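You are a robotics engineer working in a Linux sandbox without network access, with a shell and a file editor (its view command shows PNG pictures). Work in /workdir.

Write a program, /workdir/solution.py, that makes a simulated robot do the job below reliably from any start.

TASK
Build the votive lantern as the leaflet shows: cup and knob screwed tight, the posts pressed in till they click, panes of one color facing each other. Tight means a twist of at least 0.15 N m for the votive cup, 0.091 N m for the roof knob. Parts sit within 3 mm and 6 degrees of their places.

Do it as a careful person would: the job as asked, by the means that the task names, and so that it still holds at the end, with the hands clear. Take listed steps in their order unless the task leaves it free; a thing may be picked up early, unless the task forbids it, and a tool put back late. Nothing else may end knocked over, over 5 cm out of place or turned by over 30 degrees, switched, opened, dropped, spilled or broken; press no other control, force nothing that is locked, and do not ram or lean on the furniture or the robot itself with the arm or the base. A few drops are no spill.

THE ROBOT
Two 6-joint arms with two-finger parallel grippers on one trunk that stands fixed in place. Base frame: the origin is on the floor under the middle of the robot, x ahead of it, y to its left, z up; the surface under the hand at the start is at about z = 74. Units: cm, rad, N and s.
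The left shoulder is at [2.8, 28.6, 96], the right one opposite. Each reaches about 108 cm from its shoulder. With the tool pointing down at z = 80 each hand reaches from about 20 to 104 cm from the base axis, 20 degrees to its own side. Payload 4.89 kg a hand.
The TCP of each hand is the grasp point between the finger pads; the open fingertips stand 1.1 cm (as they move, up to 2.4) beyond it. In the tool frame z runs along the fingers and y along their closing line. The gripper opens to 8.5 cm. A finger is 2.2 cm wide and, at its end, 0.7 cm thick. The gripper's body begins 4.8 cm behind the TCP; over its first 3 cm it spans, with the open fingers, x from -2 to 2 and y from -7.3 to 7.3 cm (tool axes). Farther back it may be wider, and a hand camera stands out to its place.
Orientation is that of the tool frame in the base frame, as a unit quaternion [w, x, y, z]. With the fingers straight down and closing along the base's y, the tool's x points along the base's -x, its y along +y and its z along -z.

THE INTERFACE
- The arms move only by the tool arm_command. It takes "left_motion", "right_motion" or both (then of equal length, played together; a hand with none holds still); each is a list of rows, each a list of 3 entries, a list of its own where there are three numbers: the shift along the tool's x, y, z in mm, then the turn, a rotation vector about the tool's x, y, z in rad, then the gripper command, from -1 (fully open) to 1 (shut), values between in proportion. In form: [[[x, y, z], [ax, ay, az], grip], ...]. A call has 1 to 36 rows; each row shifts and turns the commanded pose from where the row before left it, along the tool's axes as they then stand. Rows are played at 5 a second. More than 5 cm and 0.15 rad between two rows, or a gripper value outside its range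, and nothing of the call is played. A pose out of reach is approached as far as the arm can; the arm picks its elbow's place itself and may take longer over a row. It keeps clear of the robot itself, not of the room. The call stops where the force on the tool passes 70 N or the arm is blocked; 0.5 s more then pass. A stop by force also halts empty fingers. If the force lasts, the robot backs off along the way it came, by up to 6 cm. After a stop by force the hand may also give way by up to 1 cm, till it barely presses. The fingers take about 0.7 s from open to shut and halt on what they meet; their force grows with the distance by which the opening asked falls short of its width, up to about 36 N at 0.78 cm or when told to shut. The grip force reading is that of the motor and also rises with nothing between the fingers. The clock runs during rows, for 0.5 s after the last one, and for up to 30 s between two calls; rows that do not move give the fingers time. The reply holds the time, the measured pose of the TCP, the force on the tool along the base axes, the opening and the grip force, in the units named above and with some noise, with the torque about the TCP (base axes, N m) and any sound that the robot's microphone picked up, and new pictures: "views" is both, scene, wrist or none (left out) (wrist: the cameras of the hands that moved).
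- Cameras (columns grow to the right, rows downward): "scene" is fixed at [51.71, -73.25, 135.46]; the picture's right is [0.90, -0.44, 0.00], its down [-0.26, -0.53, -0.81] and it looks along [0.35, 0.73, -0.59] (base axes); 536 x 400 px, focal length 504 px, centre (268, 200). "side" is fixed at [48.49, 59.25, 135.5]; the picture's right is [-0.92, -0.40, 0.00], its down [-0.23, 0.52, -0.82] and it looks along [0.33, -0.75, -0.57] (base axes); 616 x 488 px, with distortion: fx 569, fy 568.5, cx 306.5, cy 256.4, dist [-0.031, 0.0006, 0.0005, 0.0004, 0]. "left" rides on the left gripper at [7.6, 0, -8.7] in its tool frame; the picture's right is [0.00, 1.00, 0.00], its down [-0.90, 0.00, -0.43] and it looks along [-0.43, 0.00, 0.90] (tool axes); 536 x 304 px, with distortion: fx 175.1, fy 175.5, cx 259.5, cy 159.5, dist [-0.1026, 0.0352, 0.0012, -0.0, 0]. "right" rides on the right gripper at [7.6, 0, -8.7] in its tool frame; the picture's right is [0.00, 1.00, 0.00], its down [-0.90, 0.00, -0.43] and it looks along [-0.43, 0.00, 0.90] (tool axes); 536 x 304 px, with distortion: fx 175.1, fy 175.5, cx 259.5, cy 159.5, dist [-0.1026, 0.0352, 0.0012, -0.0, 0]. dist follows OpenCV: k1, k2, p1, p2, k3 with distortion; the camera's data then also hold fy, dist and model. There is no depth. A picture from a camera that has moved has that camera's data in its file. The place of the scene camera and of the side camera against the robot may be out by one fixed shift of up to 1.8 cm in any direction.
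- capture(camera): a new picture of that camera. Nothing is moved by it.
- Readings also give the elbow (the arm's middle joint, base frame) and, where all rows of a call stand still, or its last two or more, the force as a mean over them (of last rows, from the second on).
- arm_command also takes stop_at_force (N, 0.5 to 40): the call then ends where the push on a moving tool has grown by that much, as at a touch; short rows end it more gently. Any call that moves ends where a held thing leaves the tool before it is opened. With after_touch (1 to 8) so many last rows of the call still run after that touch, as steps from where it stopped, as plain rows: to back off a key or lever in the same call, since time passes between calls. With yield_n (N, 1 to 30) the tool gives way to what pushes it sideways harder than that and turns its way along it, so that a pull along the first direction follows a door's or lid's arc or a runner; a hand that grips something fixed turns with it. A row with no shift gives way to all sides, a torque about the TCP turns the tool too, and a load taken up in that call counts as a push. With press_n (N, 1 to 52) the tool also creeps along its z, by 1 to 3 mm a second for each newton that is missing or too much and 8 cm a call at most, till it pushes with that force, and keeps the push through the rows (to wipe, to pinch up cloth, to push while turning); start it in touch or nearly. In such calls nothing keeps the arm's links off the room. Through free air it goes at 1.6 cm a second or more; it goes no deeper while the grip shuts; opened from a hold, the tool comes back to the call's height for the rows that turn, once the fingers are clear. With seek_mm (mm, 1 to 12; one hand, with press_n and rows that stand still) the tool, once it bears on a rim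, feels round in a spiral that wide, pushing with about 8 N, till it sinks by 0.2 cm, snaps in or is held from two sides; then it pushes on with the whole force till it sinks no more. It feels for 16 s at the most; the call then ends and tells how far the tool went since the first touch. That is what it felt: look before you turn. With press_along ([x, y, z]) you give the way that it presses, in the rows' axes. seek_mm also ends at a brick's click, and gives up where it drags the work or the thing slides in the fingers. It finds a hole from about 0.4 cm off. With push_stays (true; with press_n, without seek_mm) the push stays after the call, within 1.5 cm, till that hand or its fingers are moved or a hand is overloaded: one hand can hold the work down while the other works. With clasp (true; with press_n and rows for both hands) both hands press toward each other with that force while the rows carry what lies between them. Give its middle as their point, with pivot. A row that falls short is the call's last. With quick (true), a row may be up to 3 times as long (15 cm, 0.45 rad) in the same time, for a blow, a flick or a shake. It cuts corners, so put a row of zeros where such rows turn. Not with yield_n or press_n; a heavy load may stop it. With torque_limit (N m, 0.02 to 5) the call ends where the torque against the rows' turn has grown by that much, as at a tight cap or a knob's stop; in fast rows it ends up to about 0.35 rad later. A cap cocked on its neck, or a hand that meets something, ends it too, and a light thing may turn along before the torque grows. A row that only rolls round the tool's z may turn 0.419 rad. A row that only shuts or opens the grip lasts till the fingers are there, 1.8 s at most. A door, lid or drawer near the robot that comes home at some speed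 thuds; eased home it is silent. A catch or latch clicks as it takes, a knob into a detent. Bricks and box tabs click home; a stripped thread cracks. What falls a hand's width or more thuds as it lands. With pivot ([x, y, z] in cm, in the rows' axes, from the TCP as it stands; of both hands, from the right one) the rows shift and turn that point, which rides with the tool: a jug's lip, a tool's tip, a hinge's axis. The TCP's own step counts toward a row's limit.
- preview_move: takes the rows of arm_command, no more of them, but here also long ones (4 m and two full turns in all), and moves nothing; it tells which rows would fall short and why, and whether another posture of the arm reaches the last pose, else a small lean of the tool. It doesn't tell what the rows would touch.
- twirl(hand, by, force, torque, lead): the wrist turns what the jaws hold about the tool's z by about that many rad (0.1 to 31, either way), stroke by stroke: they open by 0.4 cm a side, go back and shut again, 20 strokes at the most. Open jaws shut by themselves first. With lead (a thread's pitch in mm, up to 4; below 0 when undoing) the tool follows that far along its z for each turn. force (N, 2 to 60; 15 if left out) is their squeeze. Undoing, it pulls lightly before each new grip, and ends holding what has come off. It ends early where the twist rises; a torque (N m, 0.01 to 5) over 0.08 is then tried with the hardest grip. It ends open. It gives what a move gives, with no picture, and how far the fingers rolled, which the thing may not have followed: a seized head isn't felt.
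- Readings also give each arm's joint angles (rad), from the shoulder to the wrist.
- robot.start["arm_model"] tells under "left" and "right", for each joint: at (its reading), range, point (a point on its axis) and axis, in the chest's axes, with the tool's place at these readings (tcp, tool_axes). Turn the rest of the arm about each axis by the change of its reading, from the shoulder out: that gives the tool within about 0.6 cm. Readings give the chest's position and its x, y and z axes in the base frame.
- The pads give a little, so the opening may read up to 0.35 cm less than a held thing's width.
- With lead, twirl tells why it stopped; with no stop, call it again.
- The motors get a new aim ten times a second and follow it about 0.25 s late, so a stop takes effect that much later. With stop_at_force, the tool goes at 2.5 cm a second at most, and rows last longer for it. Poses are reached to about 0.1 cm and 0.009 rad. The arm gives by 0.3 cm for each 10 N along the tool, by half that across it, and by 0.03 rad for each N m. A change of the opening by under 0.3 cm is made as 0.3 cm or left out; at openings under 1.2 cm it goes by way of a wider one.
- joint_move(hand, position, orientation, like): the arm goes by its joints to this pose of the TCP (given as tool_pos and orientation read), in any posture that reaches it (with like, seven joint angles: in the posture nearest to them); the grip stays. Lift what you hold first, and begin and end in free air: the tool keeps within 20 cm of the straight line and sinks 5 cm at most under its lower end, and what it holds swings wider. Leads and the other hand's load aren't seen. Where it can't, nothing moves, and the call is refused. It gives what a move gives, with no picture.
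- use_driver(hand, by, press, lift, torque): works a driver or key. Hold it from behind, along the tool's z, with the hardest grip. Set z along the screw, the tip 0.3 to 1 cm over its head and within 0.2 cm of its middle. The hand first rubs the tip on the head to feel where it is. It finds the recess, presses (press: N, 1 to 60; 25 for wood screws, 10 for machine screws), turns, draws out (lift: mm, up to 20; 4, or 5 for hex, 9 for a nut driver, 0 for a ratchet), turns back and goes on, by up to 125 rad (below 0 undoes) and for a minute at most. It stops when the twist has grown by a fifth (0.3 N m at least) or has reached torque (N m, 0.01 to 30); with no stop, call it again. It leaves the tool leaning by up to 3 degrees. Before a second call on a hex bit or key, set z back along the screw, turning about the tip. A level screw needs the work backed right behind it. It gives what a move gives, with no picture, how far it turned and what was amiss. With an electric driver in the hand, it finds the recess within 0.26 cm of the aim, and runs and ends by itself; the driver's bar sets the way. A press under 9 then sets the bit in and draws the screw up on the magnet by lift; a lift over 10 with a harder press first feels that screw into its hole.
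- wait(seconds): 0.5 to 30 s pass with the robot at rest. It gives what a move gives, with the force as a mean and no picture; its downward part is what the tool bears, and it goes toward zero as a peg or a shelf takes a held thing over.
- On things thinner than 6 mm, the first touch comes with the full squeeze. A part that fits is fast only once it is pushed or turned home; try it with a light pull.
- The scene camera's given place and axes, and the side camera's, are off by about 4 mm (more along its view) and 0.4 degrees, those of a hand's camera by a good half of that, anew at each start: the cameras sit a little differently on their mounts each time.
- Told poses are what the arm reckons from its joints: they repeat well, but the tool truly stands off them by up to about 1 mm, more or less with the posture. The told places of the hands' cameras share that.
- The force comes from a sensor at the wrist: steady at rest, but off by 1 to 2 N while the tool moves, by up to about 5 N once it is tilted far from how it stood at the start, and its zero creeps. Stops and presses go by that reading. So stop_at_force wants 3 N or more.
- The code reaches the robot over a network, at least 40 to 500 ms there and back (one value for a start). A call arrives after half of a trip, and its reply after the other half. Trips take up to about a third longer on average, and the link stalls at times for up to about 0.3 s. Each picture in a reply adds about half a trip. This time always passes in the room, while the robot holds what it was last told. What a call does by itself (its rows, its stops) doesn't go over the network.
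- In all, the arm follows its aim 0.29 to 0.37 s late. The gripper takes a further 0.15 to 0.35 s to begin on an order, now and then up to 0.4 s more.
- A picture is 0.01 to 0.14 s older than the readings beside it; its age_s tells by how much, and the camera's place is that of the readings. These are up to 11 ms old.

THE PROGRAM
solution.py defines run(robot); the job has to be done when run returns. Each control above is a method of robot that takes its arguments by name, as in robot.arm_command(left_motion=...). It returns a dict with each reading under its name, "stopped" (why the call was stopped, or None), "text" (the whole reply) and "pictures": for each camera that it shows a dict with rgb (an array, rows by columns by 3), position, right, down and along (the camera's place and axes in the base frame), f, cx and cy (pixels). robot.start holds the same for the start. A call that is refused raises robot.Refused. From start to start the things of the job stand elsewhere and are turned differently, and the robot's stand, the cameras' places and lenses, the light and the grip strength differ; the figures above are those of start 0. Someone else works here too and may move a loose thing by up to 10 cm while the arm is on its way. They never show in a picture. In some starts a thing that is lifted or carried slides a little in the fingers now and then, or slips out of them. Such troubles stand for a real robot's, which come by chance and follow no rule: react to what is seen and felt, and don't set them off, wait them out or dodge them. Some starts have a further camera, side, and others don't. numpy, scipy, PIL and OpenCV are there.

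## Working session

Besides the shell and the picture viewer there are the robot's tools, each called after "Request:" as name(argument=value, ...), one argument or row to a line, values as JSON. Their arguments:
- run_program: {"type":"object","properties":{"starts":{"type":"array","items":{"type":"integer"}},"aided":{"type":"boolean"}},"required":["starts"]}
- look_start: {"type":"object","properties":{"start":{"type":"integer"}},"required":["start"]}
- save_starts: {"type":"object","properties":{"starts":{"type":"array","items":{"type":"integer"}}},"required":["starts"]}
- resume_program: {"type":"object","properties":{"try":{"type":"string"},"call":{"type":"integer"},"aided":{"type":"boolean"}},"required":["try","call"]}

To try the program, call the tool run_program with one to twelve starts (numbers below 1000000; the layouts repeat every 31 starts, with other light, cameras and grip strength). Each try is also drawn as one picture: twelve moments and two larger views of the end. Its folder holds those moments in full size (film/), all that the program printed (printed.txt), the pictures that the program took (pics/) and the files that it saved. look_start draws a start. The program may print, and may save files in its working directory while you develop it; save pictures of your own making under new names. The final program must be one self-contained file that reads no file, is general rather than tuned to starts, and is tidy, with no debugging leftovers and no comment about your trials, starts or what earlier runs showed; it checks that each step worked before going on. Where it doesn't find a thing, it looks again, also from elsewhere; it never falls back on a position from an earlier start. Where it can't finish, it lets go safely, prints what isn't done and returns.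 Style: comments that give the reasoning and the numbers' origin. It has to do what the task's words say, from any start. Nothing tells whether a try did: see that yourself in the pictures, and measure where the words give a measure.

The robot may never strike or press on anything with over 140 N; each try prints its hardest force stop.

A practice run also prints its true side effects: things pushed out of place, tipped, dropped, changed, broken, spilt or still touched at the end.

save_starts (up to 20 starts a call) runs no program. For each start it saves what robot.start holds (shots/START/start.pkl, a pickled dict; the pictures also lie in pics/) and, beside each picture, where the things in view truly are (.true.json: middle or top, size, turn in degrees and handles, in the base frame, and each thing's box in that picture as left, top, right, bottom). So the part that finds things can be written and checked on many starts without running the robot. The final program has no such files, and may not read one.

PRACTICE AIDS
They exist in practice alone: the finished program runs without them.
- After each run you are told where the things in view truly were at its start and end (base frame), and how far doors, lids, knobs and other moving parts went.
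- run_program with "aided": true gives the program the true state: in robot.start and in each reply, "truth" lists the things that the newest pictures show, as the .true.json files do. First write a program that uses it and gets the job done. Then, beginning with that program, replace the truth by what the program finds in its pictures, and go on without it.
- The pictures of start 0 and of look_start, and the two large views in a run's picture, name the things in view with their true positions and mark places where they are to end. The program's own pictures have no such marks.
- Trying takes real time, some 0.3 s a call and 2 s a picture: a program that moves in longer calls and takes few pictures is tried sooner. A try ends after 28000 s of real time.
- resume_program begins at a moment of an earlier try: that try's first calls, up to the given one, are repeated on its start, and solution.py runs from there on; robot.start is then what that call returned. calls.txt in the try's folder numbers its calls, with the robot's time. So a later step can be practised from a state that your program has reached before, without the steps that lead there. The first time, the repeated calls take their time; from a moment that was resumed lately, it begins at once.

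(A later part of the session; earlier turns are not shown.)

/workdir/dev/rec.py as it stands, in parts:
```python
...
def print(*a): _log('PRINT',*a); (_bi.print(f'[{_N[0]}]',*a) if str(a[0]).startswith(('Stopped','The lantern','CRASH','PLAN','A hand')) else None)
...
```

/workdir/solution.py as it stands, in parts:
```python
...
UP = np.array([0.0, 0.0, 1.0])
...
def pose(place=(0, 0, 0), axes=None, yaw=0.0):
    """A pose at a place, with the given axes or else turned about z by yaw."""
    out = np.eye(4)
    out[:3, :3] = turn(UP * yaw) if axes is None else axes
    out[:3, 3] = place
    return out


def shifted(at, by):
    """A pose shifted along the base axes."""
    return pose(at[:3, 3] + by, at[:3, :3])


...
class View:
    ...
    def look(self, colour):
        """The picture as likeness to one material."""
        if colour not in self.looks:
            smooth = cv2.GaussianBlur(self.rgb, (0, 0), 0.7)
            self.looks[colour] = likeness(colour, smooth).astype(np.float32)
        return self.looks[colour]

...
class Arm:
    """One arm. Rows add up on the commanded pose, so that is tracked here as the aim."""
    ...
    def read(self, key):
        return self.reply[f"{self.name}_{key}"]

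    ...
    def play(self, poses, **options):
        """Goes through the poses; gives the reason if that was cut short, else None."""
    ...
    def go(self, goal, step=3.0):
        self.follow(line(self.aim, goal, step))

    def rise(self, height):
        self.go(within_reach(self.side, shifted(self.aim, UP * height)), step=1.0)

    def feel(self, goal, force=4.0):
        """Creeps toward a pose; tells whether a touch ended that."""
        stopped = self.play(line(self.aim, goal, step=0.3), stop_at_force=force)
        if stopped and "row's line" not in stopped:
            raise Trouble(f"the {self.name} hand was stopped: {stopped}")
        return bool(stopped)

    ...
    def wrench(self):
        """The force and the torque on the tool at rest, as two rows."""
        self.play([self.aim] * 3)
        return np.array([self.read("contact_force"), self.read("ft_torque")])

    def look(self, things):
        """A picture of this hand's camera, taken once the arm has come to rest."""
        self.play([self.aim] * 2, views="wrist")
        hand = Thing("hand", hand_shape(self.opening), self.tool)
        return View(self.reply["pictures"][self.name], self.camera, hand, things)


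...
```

View /workdir/tmp/a.png

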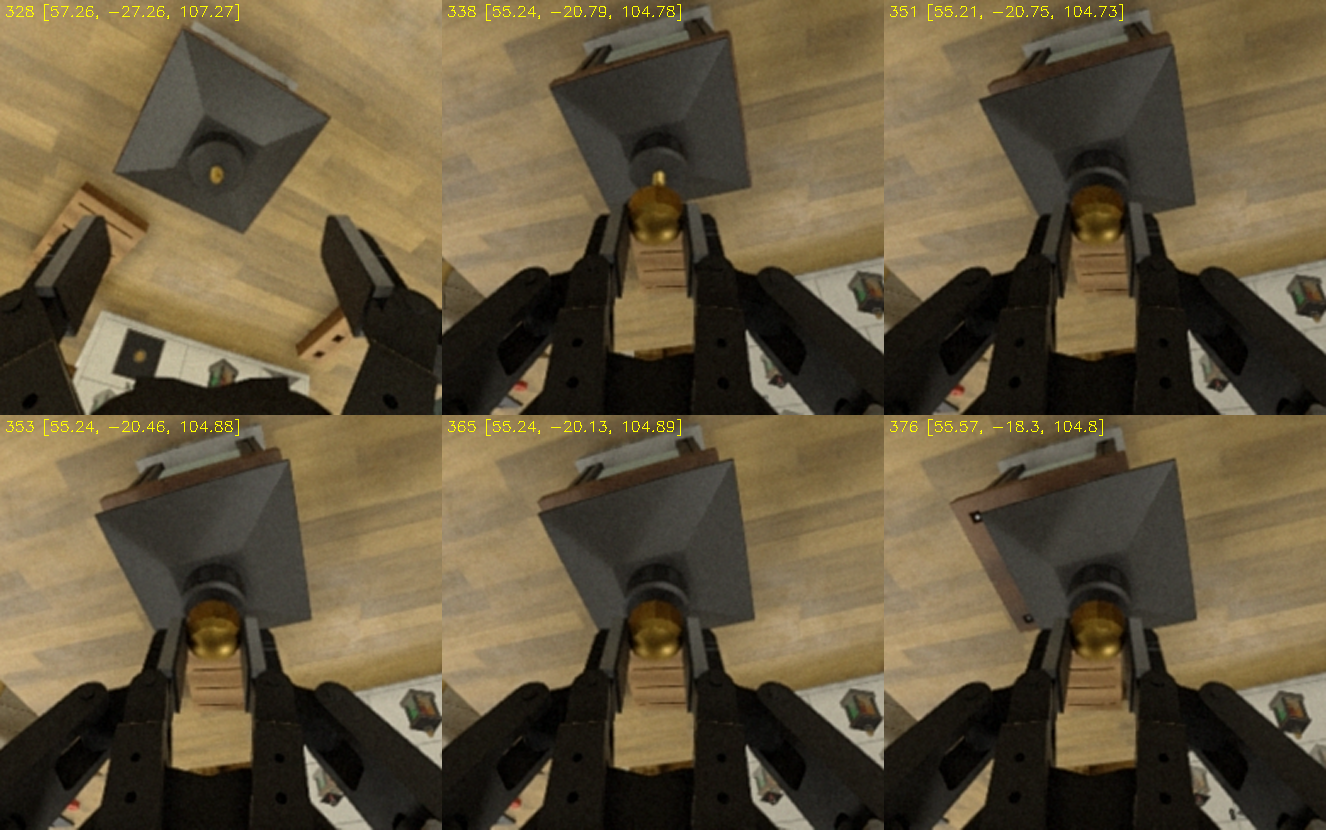

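```bash
cd /workdir; awk 'NR>=270 && NR<=345 {printf "%s:%s(%.1f) ",$1,$2,$2-p} {p=$2}' runs/040_start133/calls.txt; echo; ls runs/040_start133/pics | grep png | sed 's/.png//' | sort -n | awk -F_ '$1>0 && $1<390' | tr '\n' ' '; cat dev/rec.py dev/resume.sh dev/build.sh
```

```text
270:659.6(1.5) 271:660.7(1.1) 272:663.8(3.1) 273:664.9(1.1) 274:666.5(1.6) 275:667.5(1.0) 276:671.4(3.9) 277:673.5(2.1) 278:675.0(1.5) 279:679.2(4.2) 280:680.3(1.1) 281:682.3(2.0) 282:683.4(1.1) 283:684.4(1.0) 284:685.8(1.4) 285:688.3(2.5) 286:689.6(1.3) 287:691.5(1.9) 288:693.0(1.5) 289:694.1(1.1) 290:698.9(4.8) 291:704.1(5.2) 292:705.2(1.1) 293:706.8(1.6) 294:707.7(0.9) 295:711.4(3.7) 296:713.5(2.1) 297:715.0(1.5) 298:721.7(6.7) 299:722.8(1.1) 300:724.3(1.5) 301:725.6(1.3) 302:728.0(2.4) 303:728.9(0.9) 304:730.2(1.3) 305:731.1(0.9) 306:732.0(0.9) 307:733.4(1.4) 308:734.3(0.9) 309:735.4(1.1) 310:736.3(0.9) 311:737.4(1.1) 312:738.9(1.5) 313:740.0(1.1) 314:741.5(1.5) 315:742.8(1.3) 316:744.9(2.1) 317:745.8(0.9) 318:747.1(1.3) 319:748.0(0.9) 320:748.9(0.9) 321:750.2(1.3) 322:751.1(0.9) 323:752.0(0.9) 324:753.0(1.0) 325:754.1(1.1) 326:755.5(1.4) 327:756.6(1.1) 328:758.1(1.5) 329:759.2(1.1) 330:760.6(1.4) 331:761.7(1.1) 332:763.1(1.4) 333:764.2(1.1) 334:765.7(1.5) 335:766.8(1.1) 336:768.4(1.6) 337:773.4(5.0) 338:774.5(1.1) 339:775.9(1.4) 340:777.8(1.9) 341:779.3(1.5) 342:782.6(3.3) 343:783.7(1.1) 344:786.8(3.1) 345:787.9(1.1) 
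003_left 006_left 009_left 011_left 015_right 018_right 020_right 023_right 026_right 028_right 031_right 036_left 038_left 041_left 044_left 053_left 061_left 064_left 094_left 102_left 109_left 112_left 120_left 133_left 135_left 143_left 156_left 159_left 166_left 178_left 181_left 189_left 200_left 204_right 211_right 232_right 234_right 241_right 253_right 255_right 263_right 272_right 274_right 281_right 290_right 292_right 299_right 301_right 309_right 311_right 318_right 320_right 328_right 331_left 338_left 351_left 353_left 365_left 367_left 369_left 371_left 373_left 376_left 384_left 386_left 388_left 

# ======================= development recorder (not part of the solution) =======================
import pickle as _pk, time as _tm, traceback as _tb, builtins as _bi
_EV=[]; _TR={}; _LOGF=open('trace.txt','w'); _N=[0]; _T=[0]
def _log(*a): _LOGF.write(f'[{_N[0]:3d} {_T[0]:5.0f}] '+' '.join(str(x) for x in a)+'\n'); _LOGF.flush()
def print(*a): _log('PRINT',*a); (_bi.print(f'[{_N[0]}]',*a) if str(a[0]).startswith(('Stopped','The lantern','CRASH','PLAN','A hand')) else None)
np.set_printoptions(precision=2,suppress=True,linewidth=200)
_NAME={'base':'lantern base','candle':'votive candle','orange pane':'orange glass pane','green pane':'green glass pane','frame':'lantern top frame','roof':'lantern roof','cup':'votive cup','post':'lantern post','knob':'roof knob','post holder':'lantern post holder','pane rack':'glass pane holder','leaflet':'lantern leaflet'}
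_LAST=[[]]
class _Rob:
    def __init__(s,r): s._r=r; s.start=r.start; s.Refused=r.Refused
    def __getattr__(s,k):
        f=getattr(s._r,k)
        def g(**kw):
            r=f(**kw); _N[0]+=1; _T[0]=r.get('t',_T[0])
            if r.get('pictures'): _LAST[0]=r.get('truth',[])
            h=kw.get('hand') or ('left' if 'left_motion' in kw else 'right')
            ex=[l for l in r['text'].split('\n') if l and not l.startswith(('t:','left_','right_','chest','left joints','right joints','picture'))]
            if r['stopped'] and "row's line" in r['stopped']: ex=['touch']+[l for l in ex if "row's line" not in l]
            if k!='capture' and (ex and not r.get('pictures') or r['stopped'] or k!='arm_command' or np.abs(r[h+'_contact_force']).max()>4): _log('   ',k[:5],h[0],r[h+'_tool_pos'],'F',r[h+'_contact_force'],'T',r[h+'_ft_torque'],'op',r[h+'_opening'],str(ex)[:330])
            return r
        return g
def _err(t):
    c=[x for x in _LAST[0] if x['name']==_NAME.get(t.name)]
    if not c: return 'no truth'
    m=t.middle(); x=min(c,key=lambda x:np.linalg.norm(np.array(x['centre'])-m)); w=WAYS.get(t.shape,1)
    return f"err {m-x['centre']} yaw {math.degrees(wrap(yaw_of(t.at)-math.radians(x['yaw']),2*math.pi/max(w,2))) if w else 0:.1f} tilt {math.degrees(lean_of(t.at)):.1f}/{x['tilt']}"
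_fit=fit; _LF=[None]
def fit(*a,**k):
    r=_fit(*a,**k); _LF[0]=f'q {r[0]:.2f}/{r[1]}'; return r
def _wrap(cls,name,after=None,before=None):
    f=getattr(cls,name)
    def g(s,*a,**k):
        b=before(s,*a,**k) if before else None
        r=f(s,*a,**k)
        if after: after(s,r,b,*a,**k)
        return r
    setattr(cls,name,g)
def _looked(s,v,b,things):
    _EV.append(dict(n=_N[0],arm=s.name,picture=dict(s.reply['pictures'][s.name]),tool=s.tool,opening=s.opening,mount=s.camera.mount.copy(),truth=_LAST[0],held=s.held and s.held.name,things=[(t.name,t.at.copy()) for t in things]))
    for x in _LAST[0]:
        k=x['name']; c=np.array(x['centre']); old=_TR.setdefault(k,[])
        if not any(np.linalg.norm(c-o)<0.6 for o in old):
            if len(old)>=(4 if k=='lantern post' else 2 if 'glass pane' in k and 'holder' not in k else 1) and not (s.held and _NAME[s.held.name]==k): _log('  TRUTH new place',k,x['centre'],x['yaw'],x['tilt'])
            old.append(c)
_wrap(Arm,'look',_looked)
_wrap(Workplace,'refit',lambda s,r,b,t,*a,**k:_log('  refit',t.name,_LF[0],'moved',(t.at-b)[:2,3],_err(t)),lambda s,t,*a,**k:t.at.copy())
_wrap(Workplace,'find',lambda s,r,b,t,*a,**k:_log('  find',t.name,r,t.middle(),_err(t) if len(s.known)>15 else ''))
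def _mh(s,r,b,arm,*a,**k):
    if not arm.held: return
    d=inverse(b)@arm.in_hand; _log('  held',arm.held.name,_LF[0],'shift',arm.in_hand[:3,3]-b[:3,3],'rot',np.degrees(b[:3,:3]@rotvec(d)),_err(arm.held))
_wrap(Handler,'measure_held',_mh,lambda s,arm,*a,**k:arm.in_hand.copy())
_wrap(Workplace,'calibrate',lambda s,r,b,arm:_log('CAL',arm.name,_LF[0],arm.camera.mount[:3,3],np.degrees(rotvec(arm.camera.mount)),_err(s.base)))
def _cg(s,g,b,part,*a,**k):
    if g is None: return _log('GRASP none',part.name,f'cpu {_tm.process_time()-b:.1f}')
    t=part.at@inverse(g.in_hand); sp,ro,_=posture(g.arm.side,t)
    _log('GRASP',part.name,g.arm.name,part.middle(),f'w {g.hold.width} z {g.hold.centre[2]} {"spare " if g.seat.carrier is None else ""}lean {math.pi-lean_of(t):.2f} spare {sp:.1f} roll {ro:.1f} cpu {_tm.process_time()-b:.1f}')
_wrap(Handler,'choose_grasp',_cg,lambda *a,**k:_tm.process_time())
_wrap(Workplace,'find_fallen',lambda s,r,b,t,*a,**k:_log('  fallen',t.name,r,t.middle(),'axis',t.at[:3,2],_err(t),f'cpu {_tm.process_time()-b:.1f}'),lambda *a,**k:_tm.process_time())
_wrap(Sweep,'tumbled',lambda s,r,b,sh,*a,**k:_log('  tumbled',[(round(float(q),2),carry(at,sh.middle),at[:3,2]) for q,at in r]))
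def _sn(s,r,b,t,v):
    o=np.concatenate([outline(p,v,s.known,0.3)[2] for p in t.group()])
    if t is not s.base: _log('  seen',t.name,r,f'{np.mean(~np.isnan(o)) if len(o) else 0:.2f}/{len(o)}',_err(t))
_wrap(Workplace,'seen',_sn)
_wrap(Handler,'shove',None,lambda s,part:_log('SHOVE',part.name))
_LOW=[]; _MISS=[]; _DROPS={}; _MOVES={}; _BIND=[]; _LAY=[]; _RNG=[None]
def _plan(robot):
    if 'DROPS' not in globals(): return
    import zlib
    g=_RNG[0]=np.random.default_rng(zlib.crc32(str(robot.start['left_tool_pos']+robot.start['right_tool_pos']).encode())+DROPS.get('seed',0))
    for k,p in DROPS.items():
        if k in('seed','early','any','only','fresh') or g.random()>p: continue
        if k.startswith('move '): _MOVES[k[5:]]=int(g.integers(*{'base':(0,14),'post holder':(0,4),'pane rack':(0,4)}.get(k[5:],(0,1))))
        elif k.startswith('lay '): _LAY.append(k[4:])
        elif k.startswith('bind '): _BIND.append(k[5:])
        elif k.startswith('low '): _LOW.append(k[4:])
        elif k.startswith('miss '): _MISS.append(k[5:])
        else: _DROPS[k]=[g.uniform(1.5,8) if g.random()<DROPS.get('early',0.5) else g.uniform(8,40),int(g.integers(0,{'post':4,'orange pane':2,'green pane':2}.get(k,1)))]
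    print('PLAN',{k:(round(v[0],2),v[1]) for k,v in _DROPS.items()},_MOVES,_BIND,_LAY)
_follow=Arm.follow; _PICKS=collections.Counter()
def _fl(s,poses):
    if s.held and s.held.name in _DROPS and _PICKS[s.held.name]>_DROPS[s.held.name][1]:
        d=_DROPS[s.held.name]; run=np.cumsum([apart(a,b) for a,b in zip([s.aim]+poses,poses)])
        if run[-1]>d[0]:
            del _DROPS[s.held.name]; part=s.held; k=int(np.searchsorted(run,d[0])); _follow(s,poses[:k]) if k>0 else None
            s.held=None; a=s.asked; s.asked=min(s.opening+0.9,8.5); s.play(poses[k:k+2]); s.play([s.aim]*2); s.fingers(a)
            print('INJECTED DROP',part.name,part.middle()); s.held=part; s.play([s.aim])
        d[0]-=run[-1]
    _follow(s,poses)
Arm.follow=_fl
def _fake(t):
    if t is not None and t.name in _MOVES:
        _MOVES[t.name]-=1
        if _MOVES[t.name]<0:
            del _MOVES[t.name]; g=_RNG[0]; a=g.uniform(0,6.28); d=g.uniform(3,9)*np.array([math.cos(a),math.sin(a),0])
            t.move(shifted(t.at@pose(yaw=g.uniform(-.3,.3)),d)); print('INJECTED MOVE',t.name,d)
_wrap(Handler,'pick',None,lambda s,part,g:_PICKS.update([part.name]))
_wrap(Handler,'approach',None,lambda s,part,seat:_fake(part.carrier or part))
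_wrap(Handler,'place',None,lambda s,g:_fake(g.seat.carrier))
def _lay(s,part,seat):
    if part.name in _LAY:
        _LAY.remove(part.name); keep=part.at; part.at=part.at@pose(axes=turn([1,0,0])); sp=s.spare_seat(part); part.at=keep
        g=_RNG[0]; m=carry(sp.local,part.shape.middle); sp.local=pose(m+[g.uniform(0,5),0,0],yaw=g.uniform(-3,3) if DROPS.get('any') else 0)@pose(-m)@sp.local
        s.failed=[]; print('INJECTED LAY',part.name); s.transfer(part,sp); s.find_again(part); print('LAID',part.name,_err(part))
_wrap(Handler,'install',None,_lay)
_lower=Handler.lower
def _lw(s,g,goal):
    n=g.arm.held.name
    if n in _MISS: _MISS.remove(n); goal=shifted(goal,[0.3,0.25,0]); print('INJECTED MISS',n)
    elif n in _LOW: _LOW.remove(n); goal=shifted(goal,-UP*0.62); print('INJECTED LOW',n)
    r=_lower(s,g,goal); _log('  lower',n,round(r,2)); return r
Handler.lower=_lw
_ca=Handler.caught
def _ca2(arm,zero):
    r=_ca(arm,zero); _log('  caught',r); return r
Handler.caught=staticmethod(_ca2)
_tw=Arm.twirl
def _tw2(s,angle):
    n='cup' if s.opening>5 else 'knob'
    if n in _BIND and angle>0:
        _BIND.remove(n); r=_tw(s,7.0); s.met_twist=True; print('INJECTED BIND',n); return r
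    return _tw(s,angle)
Arm.twirl=_tw2
def _all(j): return [j.base,j.holder,j.rack,*j.posts,*j.panes,j.cup,j.candle,j.frame,j.roof,j.knob,j.leaflet]
_steps=Job.steps
def _st(j):
    L=_steps(j); first=0
    if 'STATE' in globals():
        import base64; d=_pk.loads(base64.b64decode(STATE)); T=_all(j); first=d['k']; _N[0]=d['n']
        for t,(at,c) in zip(T,d['things']): t.at=at; t.ride_on(None if c is None else T[c])
        j.known=[T[i] for i in d['known']]; j.busy=None if d['busy'] is None else j.arms[d['busy']]
        for a,v in zip(j.arms,d['arms']): a.aim,a.asked,a.clicks,a.camera.mount,a.camera.wood=v
        if globals().get('DROPS',{}).get('fresh'):
            j.busy=None
            for a in j.arms: a.aim=a.tool; a.asked=8.5
    def w(k,f):
        def g():
            T=_all(j); _log('STEP',k,L[k][0])
            _pk.dump(dict(k=k,n=_N[0],things=[(t.at,T.index(t.carrier) if t.carrier else None) for t in T],known=[T.index(t) for t in j.known],busy=j.arms.index(j.busy) if j.busy else None,arms=[(a.aim,a.asked,a.clicks,a.camera.mount,a.camera.wood) for a in j.arms]),open(f'state{k}.pkl','wb')); f()
        return g
    return [(n,w(k,f)) for k,(n,f) in enumerate(L)][first:first+globals().get('DROPS',{}).get('only',99)]
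Job.steps=_st
_run=run
def run(robot):
    try: _plan(robot); _run(_Rob(robot))
    except Exception: print('CRASH',_tb.format_exc()[-700:])
    finally:
        _log('cpu',_tm.process_time())
        for e in _EV: e['picture']['rgb']=cv2.imencode('.png',e['picture']['rgb'])[1]
        _pk.dump(_EV,open('looks.pkl','wb'))
#!/bin/sh
# resume.sh run step "DROPS"  -> builds solution.py for resume_program, prints the call number
cd /workdir; sh dev/build.sh "$3" >/dev/null
python3 -c "
import base64,pickle
b=open('runs/$1/state$2.pkl','rb').read(); open('solution.py','a').write('\nSTATE=%r\n'%base64.b64encode(b).decode()); print('call',pickle.loads(b)['n'])"
#!/bin/sh
# build.sh [final | "dict(cup=0.5)"]
cd /workdir; cat dev/src/*.py > solution.py
if [ "$1" != final ]; then [ -n "$1" ] && echo "DROPS=$1" >> solution.py; cat dev/rec.py >> solution.py; fi
python3 -m py_compile solution.py && wc -l solution.py
```

```bash
cd /workdir; cat dev/src/*.py > solution.py; cat >> solution.py <<'E'

def run(robot):
    arm = Arm(robot, "left"); arm.asked = 0
    def show(n):
        w = arm.wrench(); print(n, arm.read("tool_pos"), w.round(3).tolist(), arm.read("opening"))
    print(robot.start["text"][-600:])
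    start = arm.aim
    for k in range(4):
        arm.rise(0.5); show(f"up {k}")
    arm.look([])
    arm.go(shifted(start, UP * 0.5)); arm.feel(shifted(start, -UP * 1.0), force=7); show("touch")
    arm.play([shifted(arm.aim, -UP * 0.3)]); show("press")
    for k in range(5):
        arm.rise(0.5); show(f"up {k}")
    arm.look([])
E
```

```text
(no output)
```

Request:
resume_program(
  try="040_start133",
  call=302,
)

```text
start 133: the program ran to its end; ended at 756 s after 25 calls; force stops 0; side effects: ln knob is still touched; picture: runs/041_start133/film.png
truly, at the start (base frame, cm): lantern base middle [64.0, -23.1, 76.0], turned 90.0 degrees; votive candle middle [71.2, -7.1, 76.1], turned 138.0 degrees; orange glass pane middle [84.0, -28.3, 79.3], turned -102.0 degrees; green glass pane middle [88.3, -29.2, 79.3], turned -102.0 degrees; orange glass pane middle [92.6, -30.2, 79.3], turned -102.0 degrees; green glass pane middle [96.9, -31.1, 79.3], turned -102.0 degrees; lantern top frame middle [88.0, -9.9, 74.6], turned -59.0 degrees; lantern roof middle [66.6, 4.7, 76.8], turned 176.0 degrees; votive cup middle [65.7, 16.4, 75.7], turned 20.0 degrees; lantern post middle [78.1, 13.4, 80.5], turned 0.0 degrees; lantern post middle [83.1, 13.4, 80.5], turned 0.0 degrees; lantern post middle [88.1, 13.4, 80.5], turned 0.0 degrees; lantern post middle [93.1, 13.5, 80.5], turned 0.0 degrees; roof knob middle [83.7, 23.1, 75.0], turned -133.0 degrees; lantern post holder middle [85.6, 13.4, 75.2], turned 0.0 degrees
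truly, at the end (base frame, cm): lantern base middle [63.9, -23.1, 76.0], turned 90.0 degrees; votive candle middle [63.9, -23.1, 80.8], turned 138.0 degrees; orange glass pane middle [64.0, -18.9, 81.7], turned 180.0 degrees; green glass pane middle [59.6, -23.1, 81.7], turned -90.0 degrees; orange glass pane middle [63.9, -27.5, 81.7], turned 180.0 degrees; green glass pane middle [68.2, -23.2, 81.7], turned -90.0 degrees; lantern top frame middle [63.9, -23.1, 87.3], turned -90.0 degrees; lantern roof middle [63.8, -23.1, 92.2], turned 179.0 degrees; votive cup middle [63.9, -23.1, 78.7], turned 32.0 degrees; lantern post middle [68.2, -18.9, 81.8], turned 0.0 degrees; lantern post middle [68.2, -27.5, 81.8], turned 0.0 degrees; lantern post middle [59.6, -18.8, 81.8], turned 0.0 degrees; lantern post middle [59.6, -27.4, 81.8], turned 0.0 degrees; roof knob middle [63.8, -23.1, 95.7], turned -135.0 degrees; glass pane holder middle [90.4, -29.7, 75.1], turned -102.0 degrees
87]
right_orientation: [-0.001, -0.003, 1.0, 0.0]
right_contact_force: [-0.6, 0.2, -0.4]
right_ft_torque: [-0.05, -0.08, 0.0]
right_opening: 8.47
right_finger_force: 0.1
right_joint angles: [-0.588, -0.333, 0.0, 2.11, 1.777, 1.573, -0.593]
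right_elbow: [-5.2, -33.7, 136.19]
left joints allow a turn about the tool's z of: [3.491, -2.618]
chest position: [-0.01, -0.0, 95.99]
chest axes: [[1.0, 0.0, 0.0], [0.0, 1.0, 0.0], [0.0, 0.0, 1.0]]
stopped in row 9 (left hand): the force on the tool changed by as much as was asked; the commanded pose now lies on the row's line, as far along as the tool got
up 0 [63.7, -23.08, 95.95] [[-0.3, -1.1, -1.6], [0.09, -0.04, 0.04]] 2.58
up 1 [63.73, -23.07, 96.41] [[0.1, -0.9, -1.8], [0.08, 0.02, 0.04]] 2.58
up 2 [63.73, -23.07, 97.01] [[-0.9, -0.9, -1.5], [0.06, -0.11, 0.04]] 2.58
up 3 [63.76, -23.09, 97.47] [[-0.5, -1.3, -1.7], [0.14, -0.06, 0.06]] 2.58
touch [63.7, -23.05, 95.57] [[-0.7, -1.6, -1.4], [0.19, -0.1, 0.08]] 2.58
press [63.71, -23.06, 95.54] [[-0.6, -1.8, 3.4], [0.21, -0.08, 0.09]] 2.58
up 0 [63.73, -23.04, 95.66] [[-0.2, -1.0, -1.9], [0.08, -0.03, 0.05]] 2.58
up 1 [63.73, -23.04, 96.15] [[-0.1, -0.9, -2.0], [0.08, 0.0, 0.05]] 2.58
up 2 [63.74, -23.02, 96.72] [[-0.7, -1.0, -2.2], [0.1, -0.11, 0.05]] 2.58
up 3 [63.71, -23.02, 97.2] [[0.2, -0.9, -1.8], [0.06, 0.03, 0.03]] 2.58
up 4 [63.73, -23.05, 97.67] [[-0.5, -0.8, -2.3], [0.07, -0.08, 0.04]] 2.58
```

```bash
cd /workdir; cat dev/src/*.py > solution.py; cat >> solution.py <<'E'

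def run(robot):
    arm = Arm(robot, "left"); arm.asked = 0
    print([l for l in robot.start["text"].split("\n") if "left" in l and ("force" in l or "pos" in l) or "mean" in l])
    def show(n, k=3):
        arm.play([arm.aim] * k); print(n, k, arm.read("tool_pos"), arm.read("contact_force"))
    for k in (3, 3, 3, 3, 8, 8, 8): show("hover", k)
    for k in range(3): print("wait", robot.wait(seconds=2)["left_contact_force"])
    arm.go(shifted(arm.aim, -UP * 0.7)); show("down")
    arm.go(shifted(arm.aim, UP * 0.7)); show("up")
    arm.go(shifted(arm.aim, -UP * 0.7)); show("down")
    arm.go(shifted(arm.aim, UP * 0.7)); show("up")
    arm.feel(shifted(arm.aim, -UP * 3), force=7); print("touch", arm.read("tool_pos"), arm.read("contact_force"))
    arm.rise(0.5)
    for k in (3, 3, 3, 3, 8, 8, 8): show("up .5", k)
    arm.rise(0.5)
    for k in (3, 3, 3, 3, 8, 8, 8): show("up 1", k)
    print(arm.reply["text"][-300:])
E
```

```text
(no output)
```

Request:
resume_program(
  try="040_start133",
  call=301,
)

```text
start 133: the program ran to its end; ended at 783 s after 35 calls; force stops 0; side effects: ln knob is still touched; picture: runs/042_start133/film.png
truly, at the start (base frame, cm): lantern base middle [64.0, -23.1, 76.0], turned 90.0 degrees; votive candle middle [71.2, -7.1, 76.1], turned 138.0 degrees; orange glass pane middle [84.0, -28.3, 79.3], turned -102.0 degrees; green glass pane middle [88.3, -29.2, 79.3], turned -102.0 degrees; orange glass pane middle [92.6, -30.2, 79.3], turned -102.0 degrees; green glass pane middle [96.9, -31.1, 79.3], turned -102.0 degrees; lantern top frame middle [88.0, -9.9, 74.6], turned -59.0 degrees; lantern roof middle [66.6, 4.7, 76.8], turned 176.0 degrees; votive cup middle [65.7, 16.4, 75.7], turned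 20.0 degrees; lantern post middle [78.1, 13.4, 80.5], turned 0.0 degrees; lantern post middle [83.1, 13.4, 80.5], turned 0.0 degrees; lantern post middle [88.1, 13.4, 80.5], turned 0.0 degrees; lantern post middle [93.1, 13.5, 80.5], turned 0.0 degrees; roof knob middle [83.7, 23.1, 75.0], turned -133.0 degrees; lantern post holder middle [85.6, 13.4, 75.2], turned 0.0 degrees
truly, at the end (base frame, cm): lantern base middle [63.9, -23.1, 76.0], turned 90.0 degrees; votive candle middle [63.9, -23.1, 80.8], turned 138.0 degrees; orange glass pane middle [64.0, -18.9, 81.7], turned 180.0 degrees; green glass pane middle [59.6, -23.1, 81.7], turned -90.0 degrees; orange glass pane middle [63.9, -27.5, 81.7], turned 180.0 degrees; green glass pane middle [68.2, -23.2, 81.7], turned -90.0 degrees; lantern top frame middle [63.8, -23.1, 87.3], turned -90.0 degrees; lantern roof middle [63.8, -23.1, 91.2], turned 179.0 degrees; votive cup middle [63.9, -23.1, 78.7], turned 32.0 degrees; lantern post middle [68.2, -18.9, 81.8], turned 0.0 degrees; lantern post middle [68.2, -27.5, 81.8], turned 0.0 degrees; lantern post middle [59.6, -18.8, 81.8], turned 0.0 degrees; lantern post middle [59.6, -27.4, 81.8], turned 0.0 degrees; roof knob middle [63.8, -23.1, 94.7], turned -135.0 degrees; glass pane holder middle [90.4, -29.7, 75.1], turned -102.0 degrees
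['left_tool_pos: [63.65, -23.03, 97.36]', 'left_contact_force: [-0.4, -0.5, -0.6]', 'left_mean force: [-0.35, -0.56, -0.72]', 'left_finger_force: 30.0', 'right_mean force: [-0.36, -0.25, -0.49]']
hover 3 [63.65, -23.03, 97.36] [-0.4, -0.5, -0.9]
hover 3 [63.65, -23.03, 97.36] [-0.2, -0.5, -0.6]
hover 3 [63.65, -23.03, 97.36] [-0.5, -0.4, -0.6]
hover 3 [63.65, -23.03, 97.36] [-0.3, -0.6, -0.8]
hover 8 [63.65, -23.03, 97.36] [-0.3, -0.5, -0.7]
hover 8 [63.65, -23.03, 97.36] [-0.1, -0.6, -0.7]
hover 8 [63.65, -23.03, 97.36] [-0.3, -0.5, -0.9]
wait [-0.3, -0.5, -0.7]
wait [-0.3, -0.5, -1.0]
wait [-0.1, -0.7, -1.0]
down 3 [63.65, -23.05, 96.67] [-1.1, 0.0, -0.7]
up 3 [63.65, -23.04, 97.38] [-0.7, -0.4, -1.1]
down 3 [63.67, -23.02, 96.65] [-0.6, -0.9, -0.8]
up 3 [63.65, -23.05, 97.35] [0.2, -0.5, -1.1]
touch [63.75, -23.04, 95.61] [-0.7, -0.6, -1.7]
up .5 3 [63.7, -23.02, 96.18] [-0.6, -1.0, -1.9]
up .5 3 [63.7, -23.02, 96.18] [-0.7, -1.4, -1.8]
up .5 3 [63.7, -23.02, 96.18] [-0.6, -1.2, -2.3]
up .5 3 [63.7, -23.02, 96.18] [-0.5, -1.5, -2.1]
up .5 8 [63.7, -23.02, 96.18] [-0.7, -1.3, -2.1]
up .5 8 [63.7, -23.02, 96.18] [-0.6, -1.2, -1.8]
up .5 8 [63.7, -23.02, 96.18] [-0.5, -1.3, -2.0]
up 1 3 [63.7, -23.03, 96.66] [-0.2, -0.6, -2.0]
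up 1 3 [63.7, -23.04, 96.66] [0.0, -0.5, -2.1]
up 1 3 [63.7, -23.03, 96.66] [-0.3, -0.8, -2.1]
up 1 3 [63.7, -23.03, 96.66] [0.0, -0.7, -2.1]
up 1 8 [63.7, -23.04, 96.66] [-0.2, -0.6, -2.1]
up 1 8 [63.7, -23.04, 96.66] [0.0, -0.8, -2.3]
up 1 8 [63.7, -23.03, 96.66] [0.1, -0.9, -2.0]
8.47
right_finger_force: 0.1
right_joint angles: [-0.588, -0.333, 0.0, 2.11, 1.777, 1.573, -0.593]
right_elbow: [-5.22, -33.72, 136.19]
left joints allow a turn about the tool's z of: [3.491, -2.618]
chest position: [-0.01, -0.0, 95.99]
chest axes: [[1.0, 0.0, 0.0], [0.0, 1.0, 0.0], [0.0, 0.0, 1.0]]
```

```bash
cd /workdir; cat dev/src/*.py > solution.py; cat >> solution.py <<'E'

def run(robot):
    arm = Arm(robot, "left"); arm.asked = 0
    def show(k=3):
        arm.play([arm.aim] * k); return (arm.read("contact_force")[2], arm.read("mean force")[2])
    for k in (3, 8):
      for _ in range(5):
        out = [show(k)]
        arm.feel(shifted(arm.aim, -UP * 1.2), force=7); out.append(show(k))
        arm.rise(0.5); out.append(show(k))
        arm.rise(0.7); print(k, out)
    arm.feel(shifted(arm.aim, -UP * 3), force=7); print("touch", arm.read("tool_pos"), arm.read("contact_force"))
    for _ in range(4):
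        out = [show(8)]
        arm.rise(0.5); out.append(show(8))
        arm.go(shifted(arm.aim, -UP * 0.5)); print("on", out)
    arm.rise(0.25); z = arm.wrench(); s = arm.aim
    for d in (0.15, 0.3, -0.15, -0.3, 0):
        arm.go(s @ pose([0, d, 0])); print(d, (arm.wrench() - z).round(2).tolist())
E
```

```text
(no output)
```

Request:
resume_program(
  try="040_start133",
  call=301,
)

```text
start 133: the program ran to its end; ended at 856 s after 89 calls; force stops 0; side effects: ln knob is still touched; picture: runs/043_start133/film.png
truly, at the start (base frame, cm): lantern base middle [64.0, -23.1, 76.0], turned 90.0 degrees; votive candle middle [71.2, -7.1, 76.1], turned 138.0 degrees; orange glass pane middle [84.0, -28.3, 79.3], turned -102.0 degrees; green glass pane middle [88.3, -29.2, 79.3], turned -102.0 degrees; orange glass pane middle [92.6, -30.2, 79.3], turned -102.0 degrees; green glass pane middle [96.9, -31.1, 79.3], turned -102.0 degrees; lantern top frame middle [88.0, -9.9, 74.6], turned -59.0 degrees; lantern roof middle [66.6, 4.7, 76.8], turned 176.0 degrees; votive cup middle [65.7, 16.4, 75.7], turned 20.0 degrees; lantern post middle [78.1, 13.4, 80.5], turned 0.0 degrees; lantern post middle [83.1, 13.4, 80.5], turned 0.0 degrees; lantern post middle [88.1, 13.4, 80.5], turned 0.0 degrees; lantern post middle [93.1, 13.5, 80.5], turned 0.0 degrees; roof knob middle [83.7, 23.1, 75.0], turned -133.0 degrees; lantern post holder middle [85.6, 13.4, 75.2], turned 0.0 degrees
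truly, at the end (base frame, cm): lantern base middle [63.9, -23.1, 76.0], turned 90.0 degrees; orange glass pane middle [64.0, -18.9, 81.7], turned 180.0 degrees; green glass pane middle [59.6, -23.1, 81.7], turned -90.0 degrees; orange glass pane middle [63.9, -27.5, 81.7], turned 180.0 degrees; lantern top frame middle [64.0, -23.2, 87.3], turned -90.0 degrees; lantern roof middle [63.9, -23.2, 90.1], turned 180.0 degrees; lantern post middle [68.2, -18.9, 81.8], turned 0.0 degrees; lantern post middle [68.2, -27.5, 81.8], turned 0.0 degrees; lantern post middle [59.6, -18.8, 81.8], turned 0.0 degrees; lantern post middle [59.6, -27.4, 81.8], turned 0.0 degrees; roof knob middle [63.7, -23.0, 94.2], turned -136.0 degrees; glass pane holder middle [90.4, -29.7, 75.1], turned -102.0 degrees
3 [(-0.9, -0.71), (-0.2, 0.0), (-0.3, -0.35)]
3 [(-0.8, -0.58), (0.5, 0.61), (-0.1, -0.18)]
3 [(-0.7, -0.71), (-0.4, -0.32), (-1.1, -1.1)]
3 [(-0.9, -0.82), (-0.5, -0.79), (-0.6, -0.35)]
3 [(0.1, -0.01), (-0.4, -0.29), (-0.7, -0.51)]
8 [(-0.6, -0.51), (-0.1, -0.12), (-0.6, -0.55)]
8 [(-0.5, -0.52), (-0.1, -0.06), (-1.1, -1.04)]
8 [(-0.2, -0.41), (-0.6, -0.67), (-0.5, -0.49)]
8 [(-0.5, -0.45), (-0.4, -0.41), (-0.7, -0.65)]
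8 [(-0.5, -0.67), (-0.3, -0.11), (-0.7, -0.6)]
touch [63.58, -23.05, 95.88] [-0.4, -1.1, 0.9]
on [(0.1, 0.33), (-1.0, -0.85)]
on [(0.4, 0.27), (-1.1, -1.22)]
on [(0.1, 0.09), (-0.7, -0.73)]
on [(-0.7, -0.91), (-1.0, -1.1)]
0.15 [[0.0, -0.8, -0.2], [0.11, -0.02, 0.01]]
0.3 [[0.6, 0.2, -0.1], [-0.04, 0.07, -0.01]]
-0.15 [[0.1, 0.5, -0.4], [-0.09, -0.01, -0.03]]
-0.3 [[0.2, 0.5, -0.7], [-0.09, 0.0, -0.04]]
0 [[0.1, -0.1, -0.7], [-0.01, -0.04, -0.02]]
```

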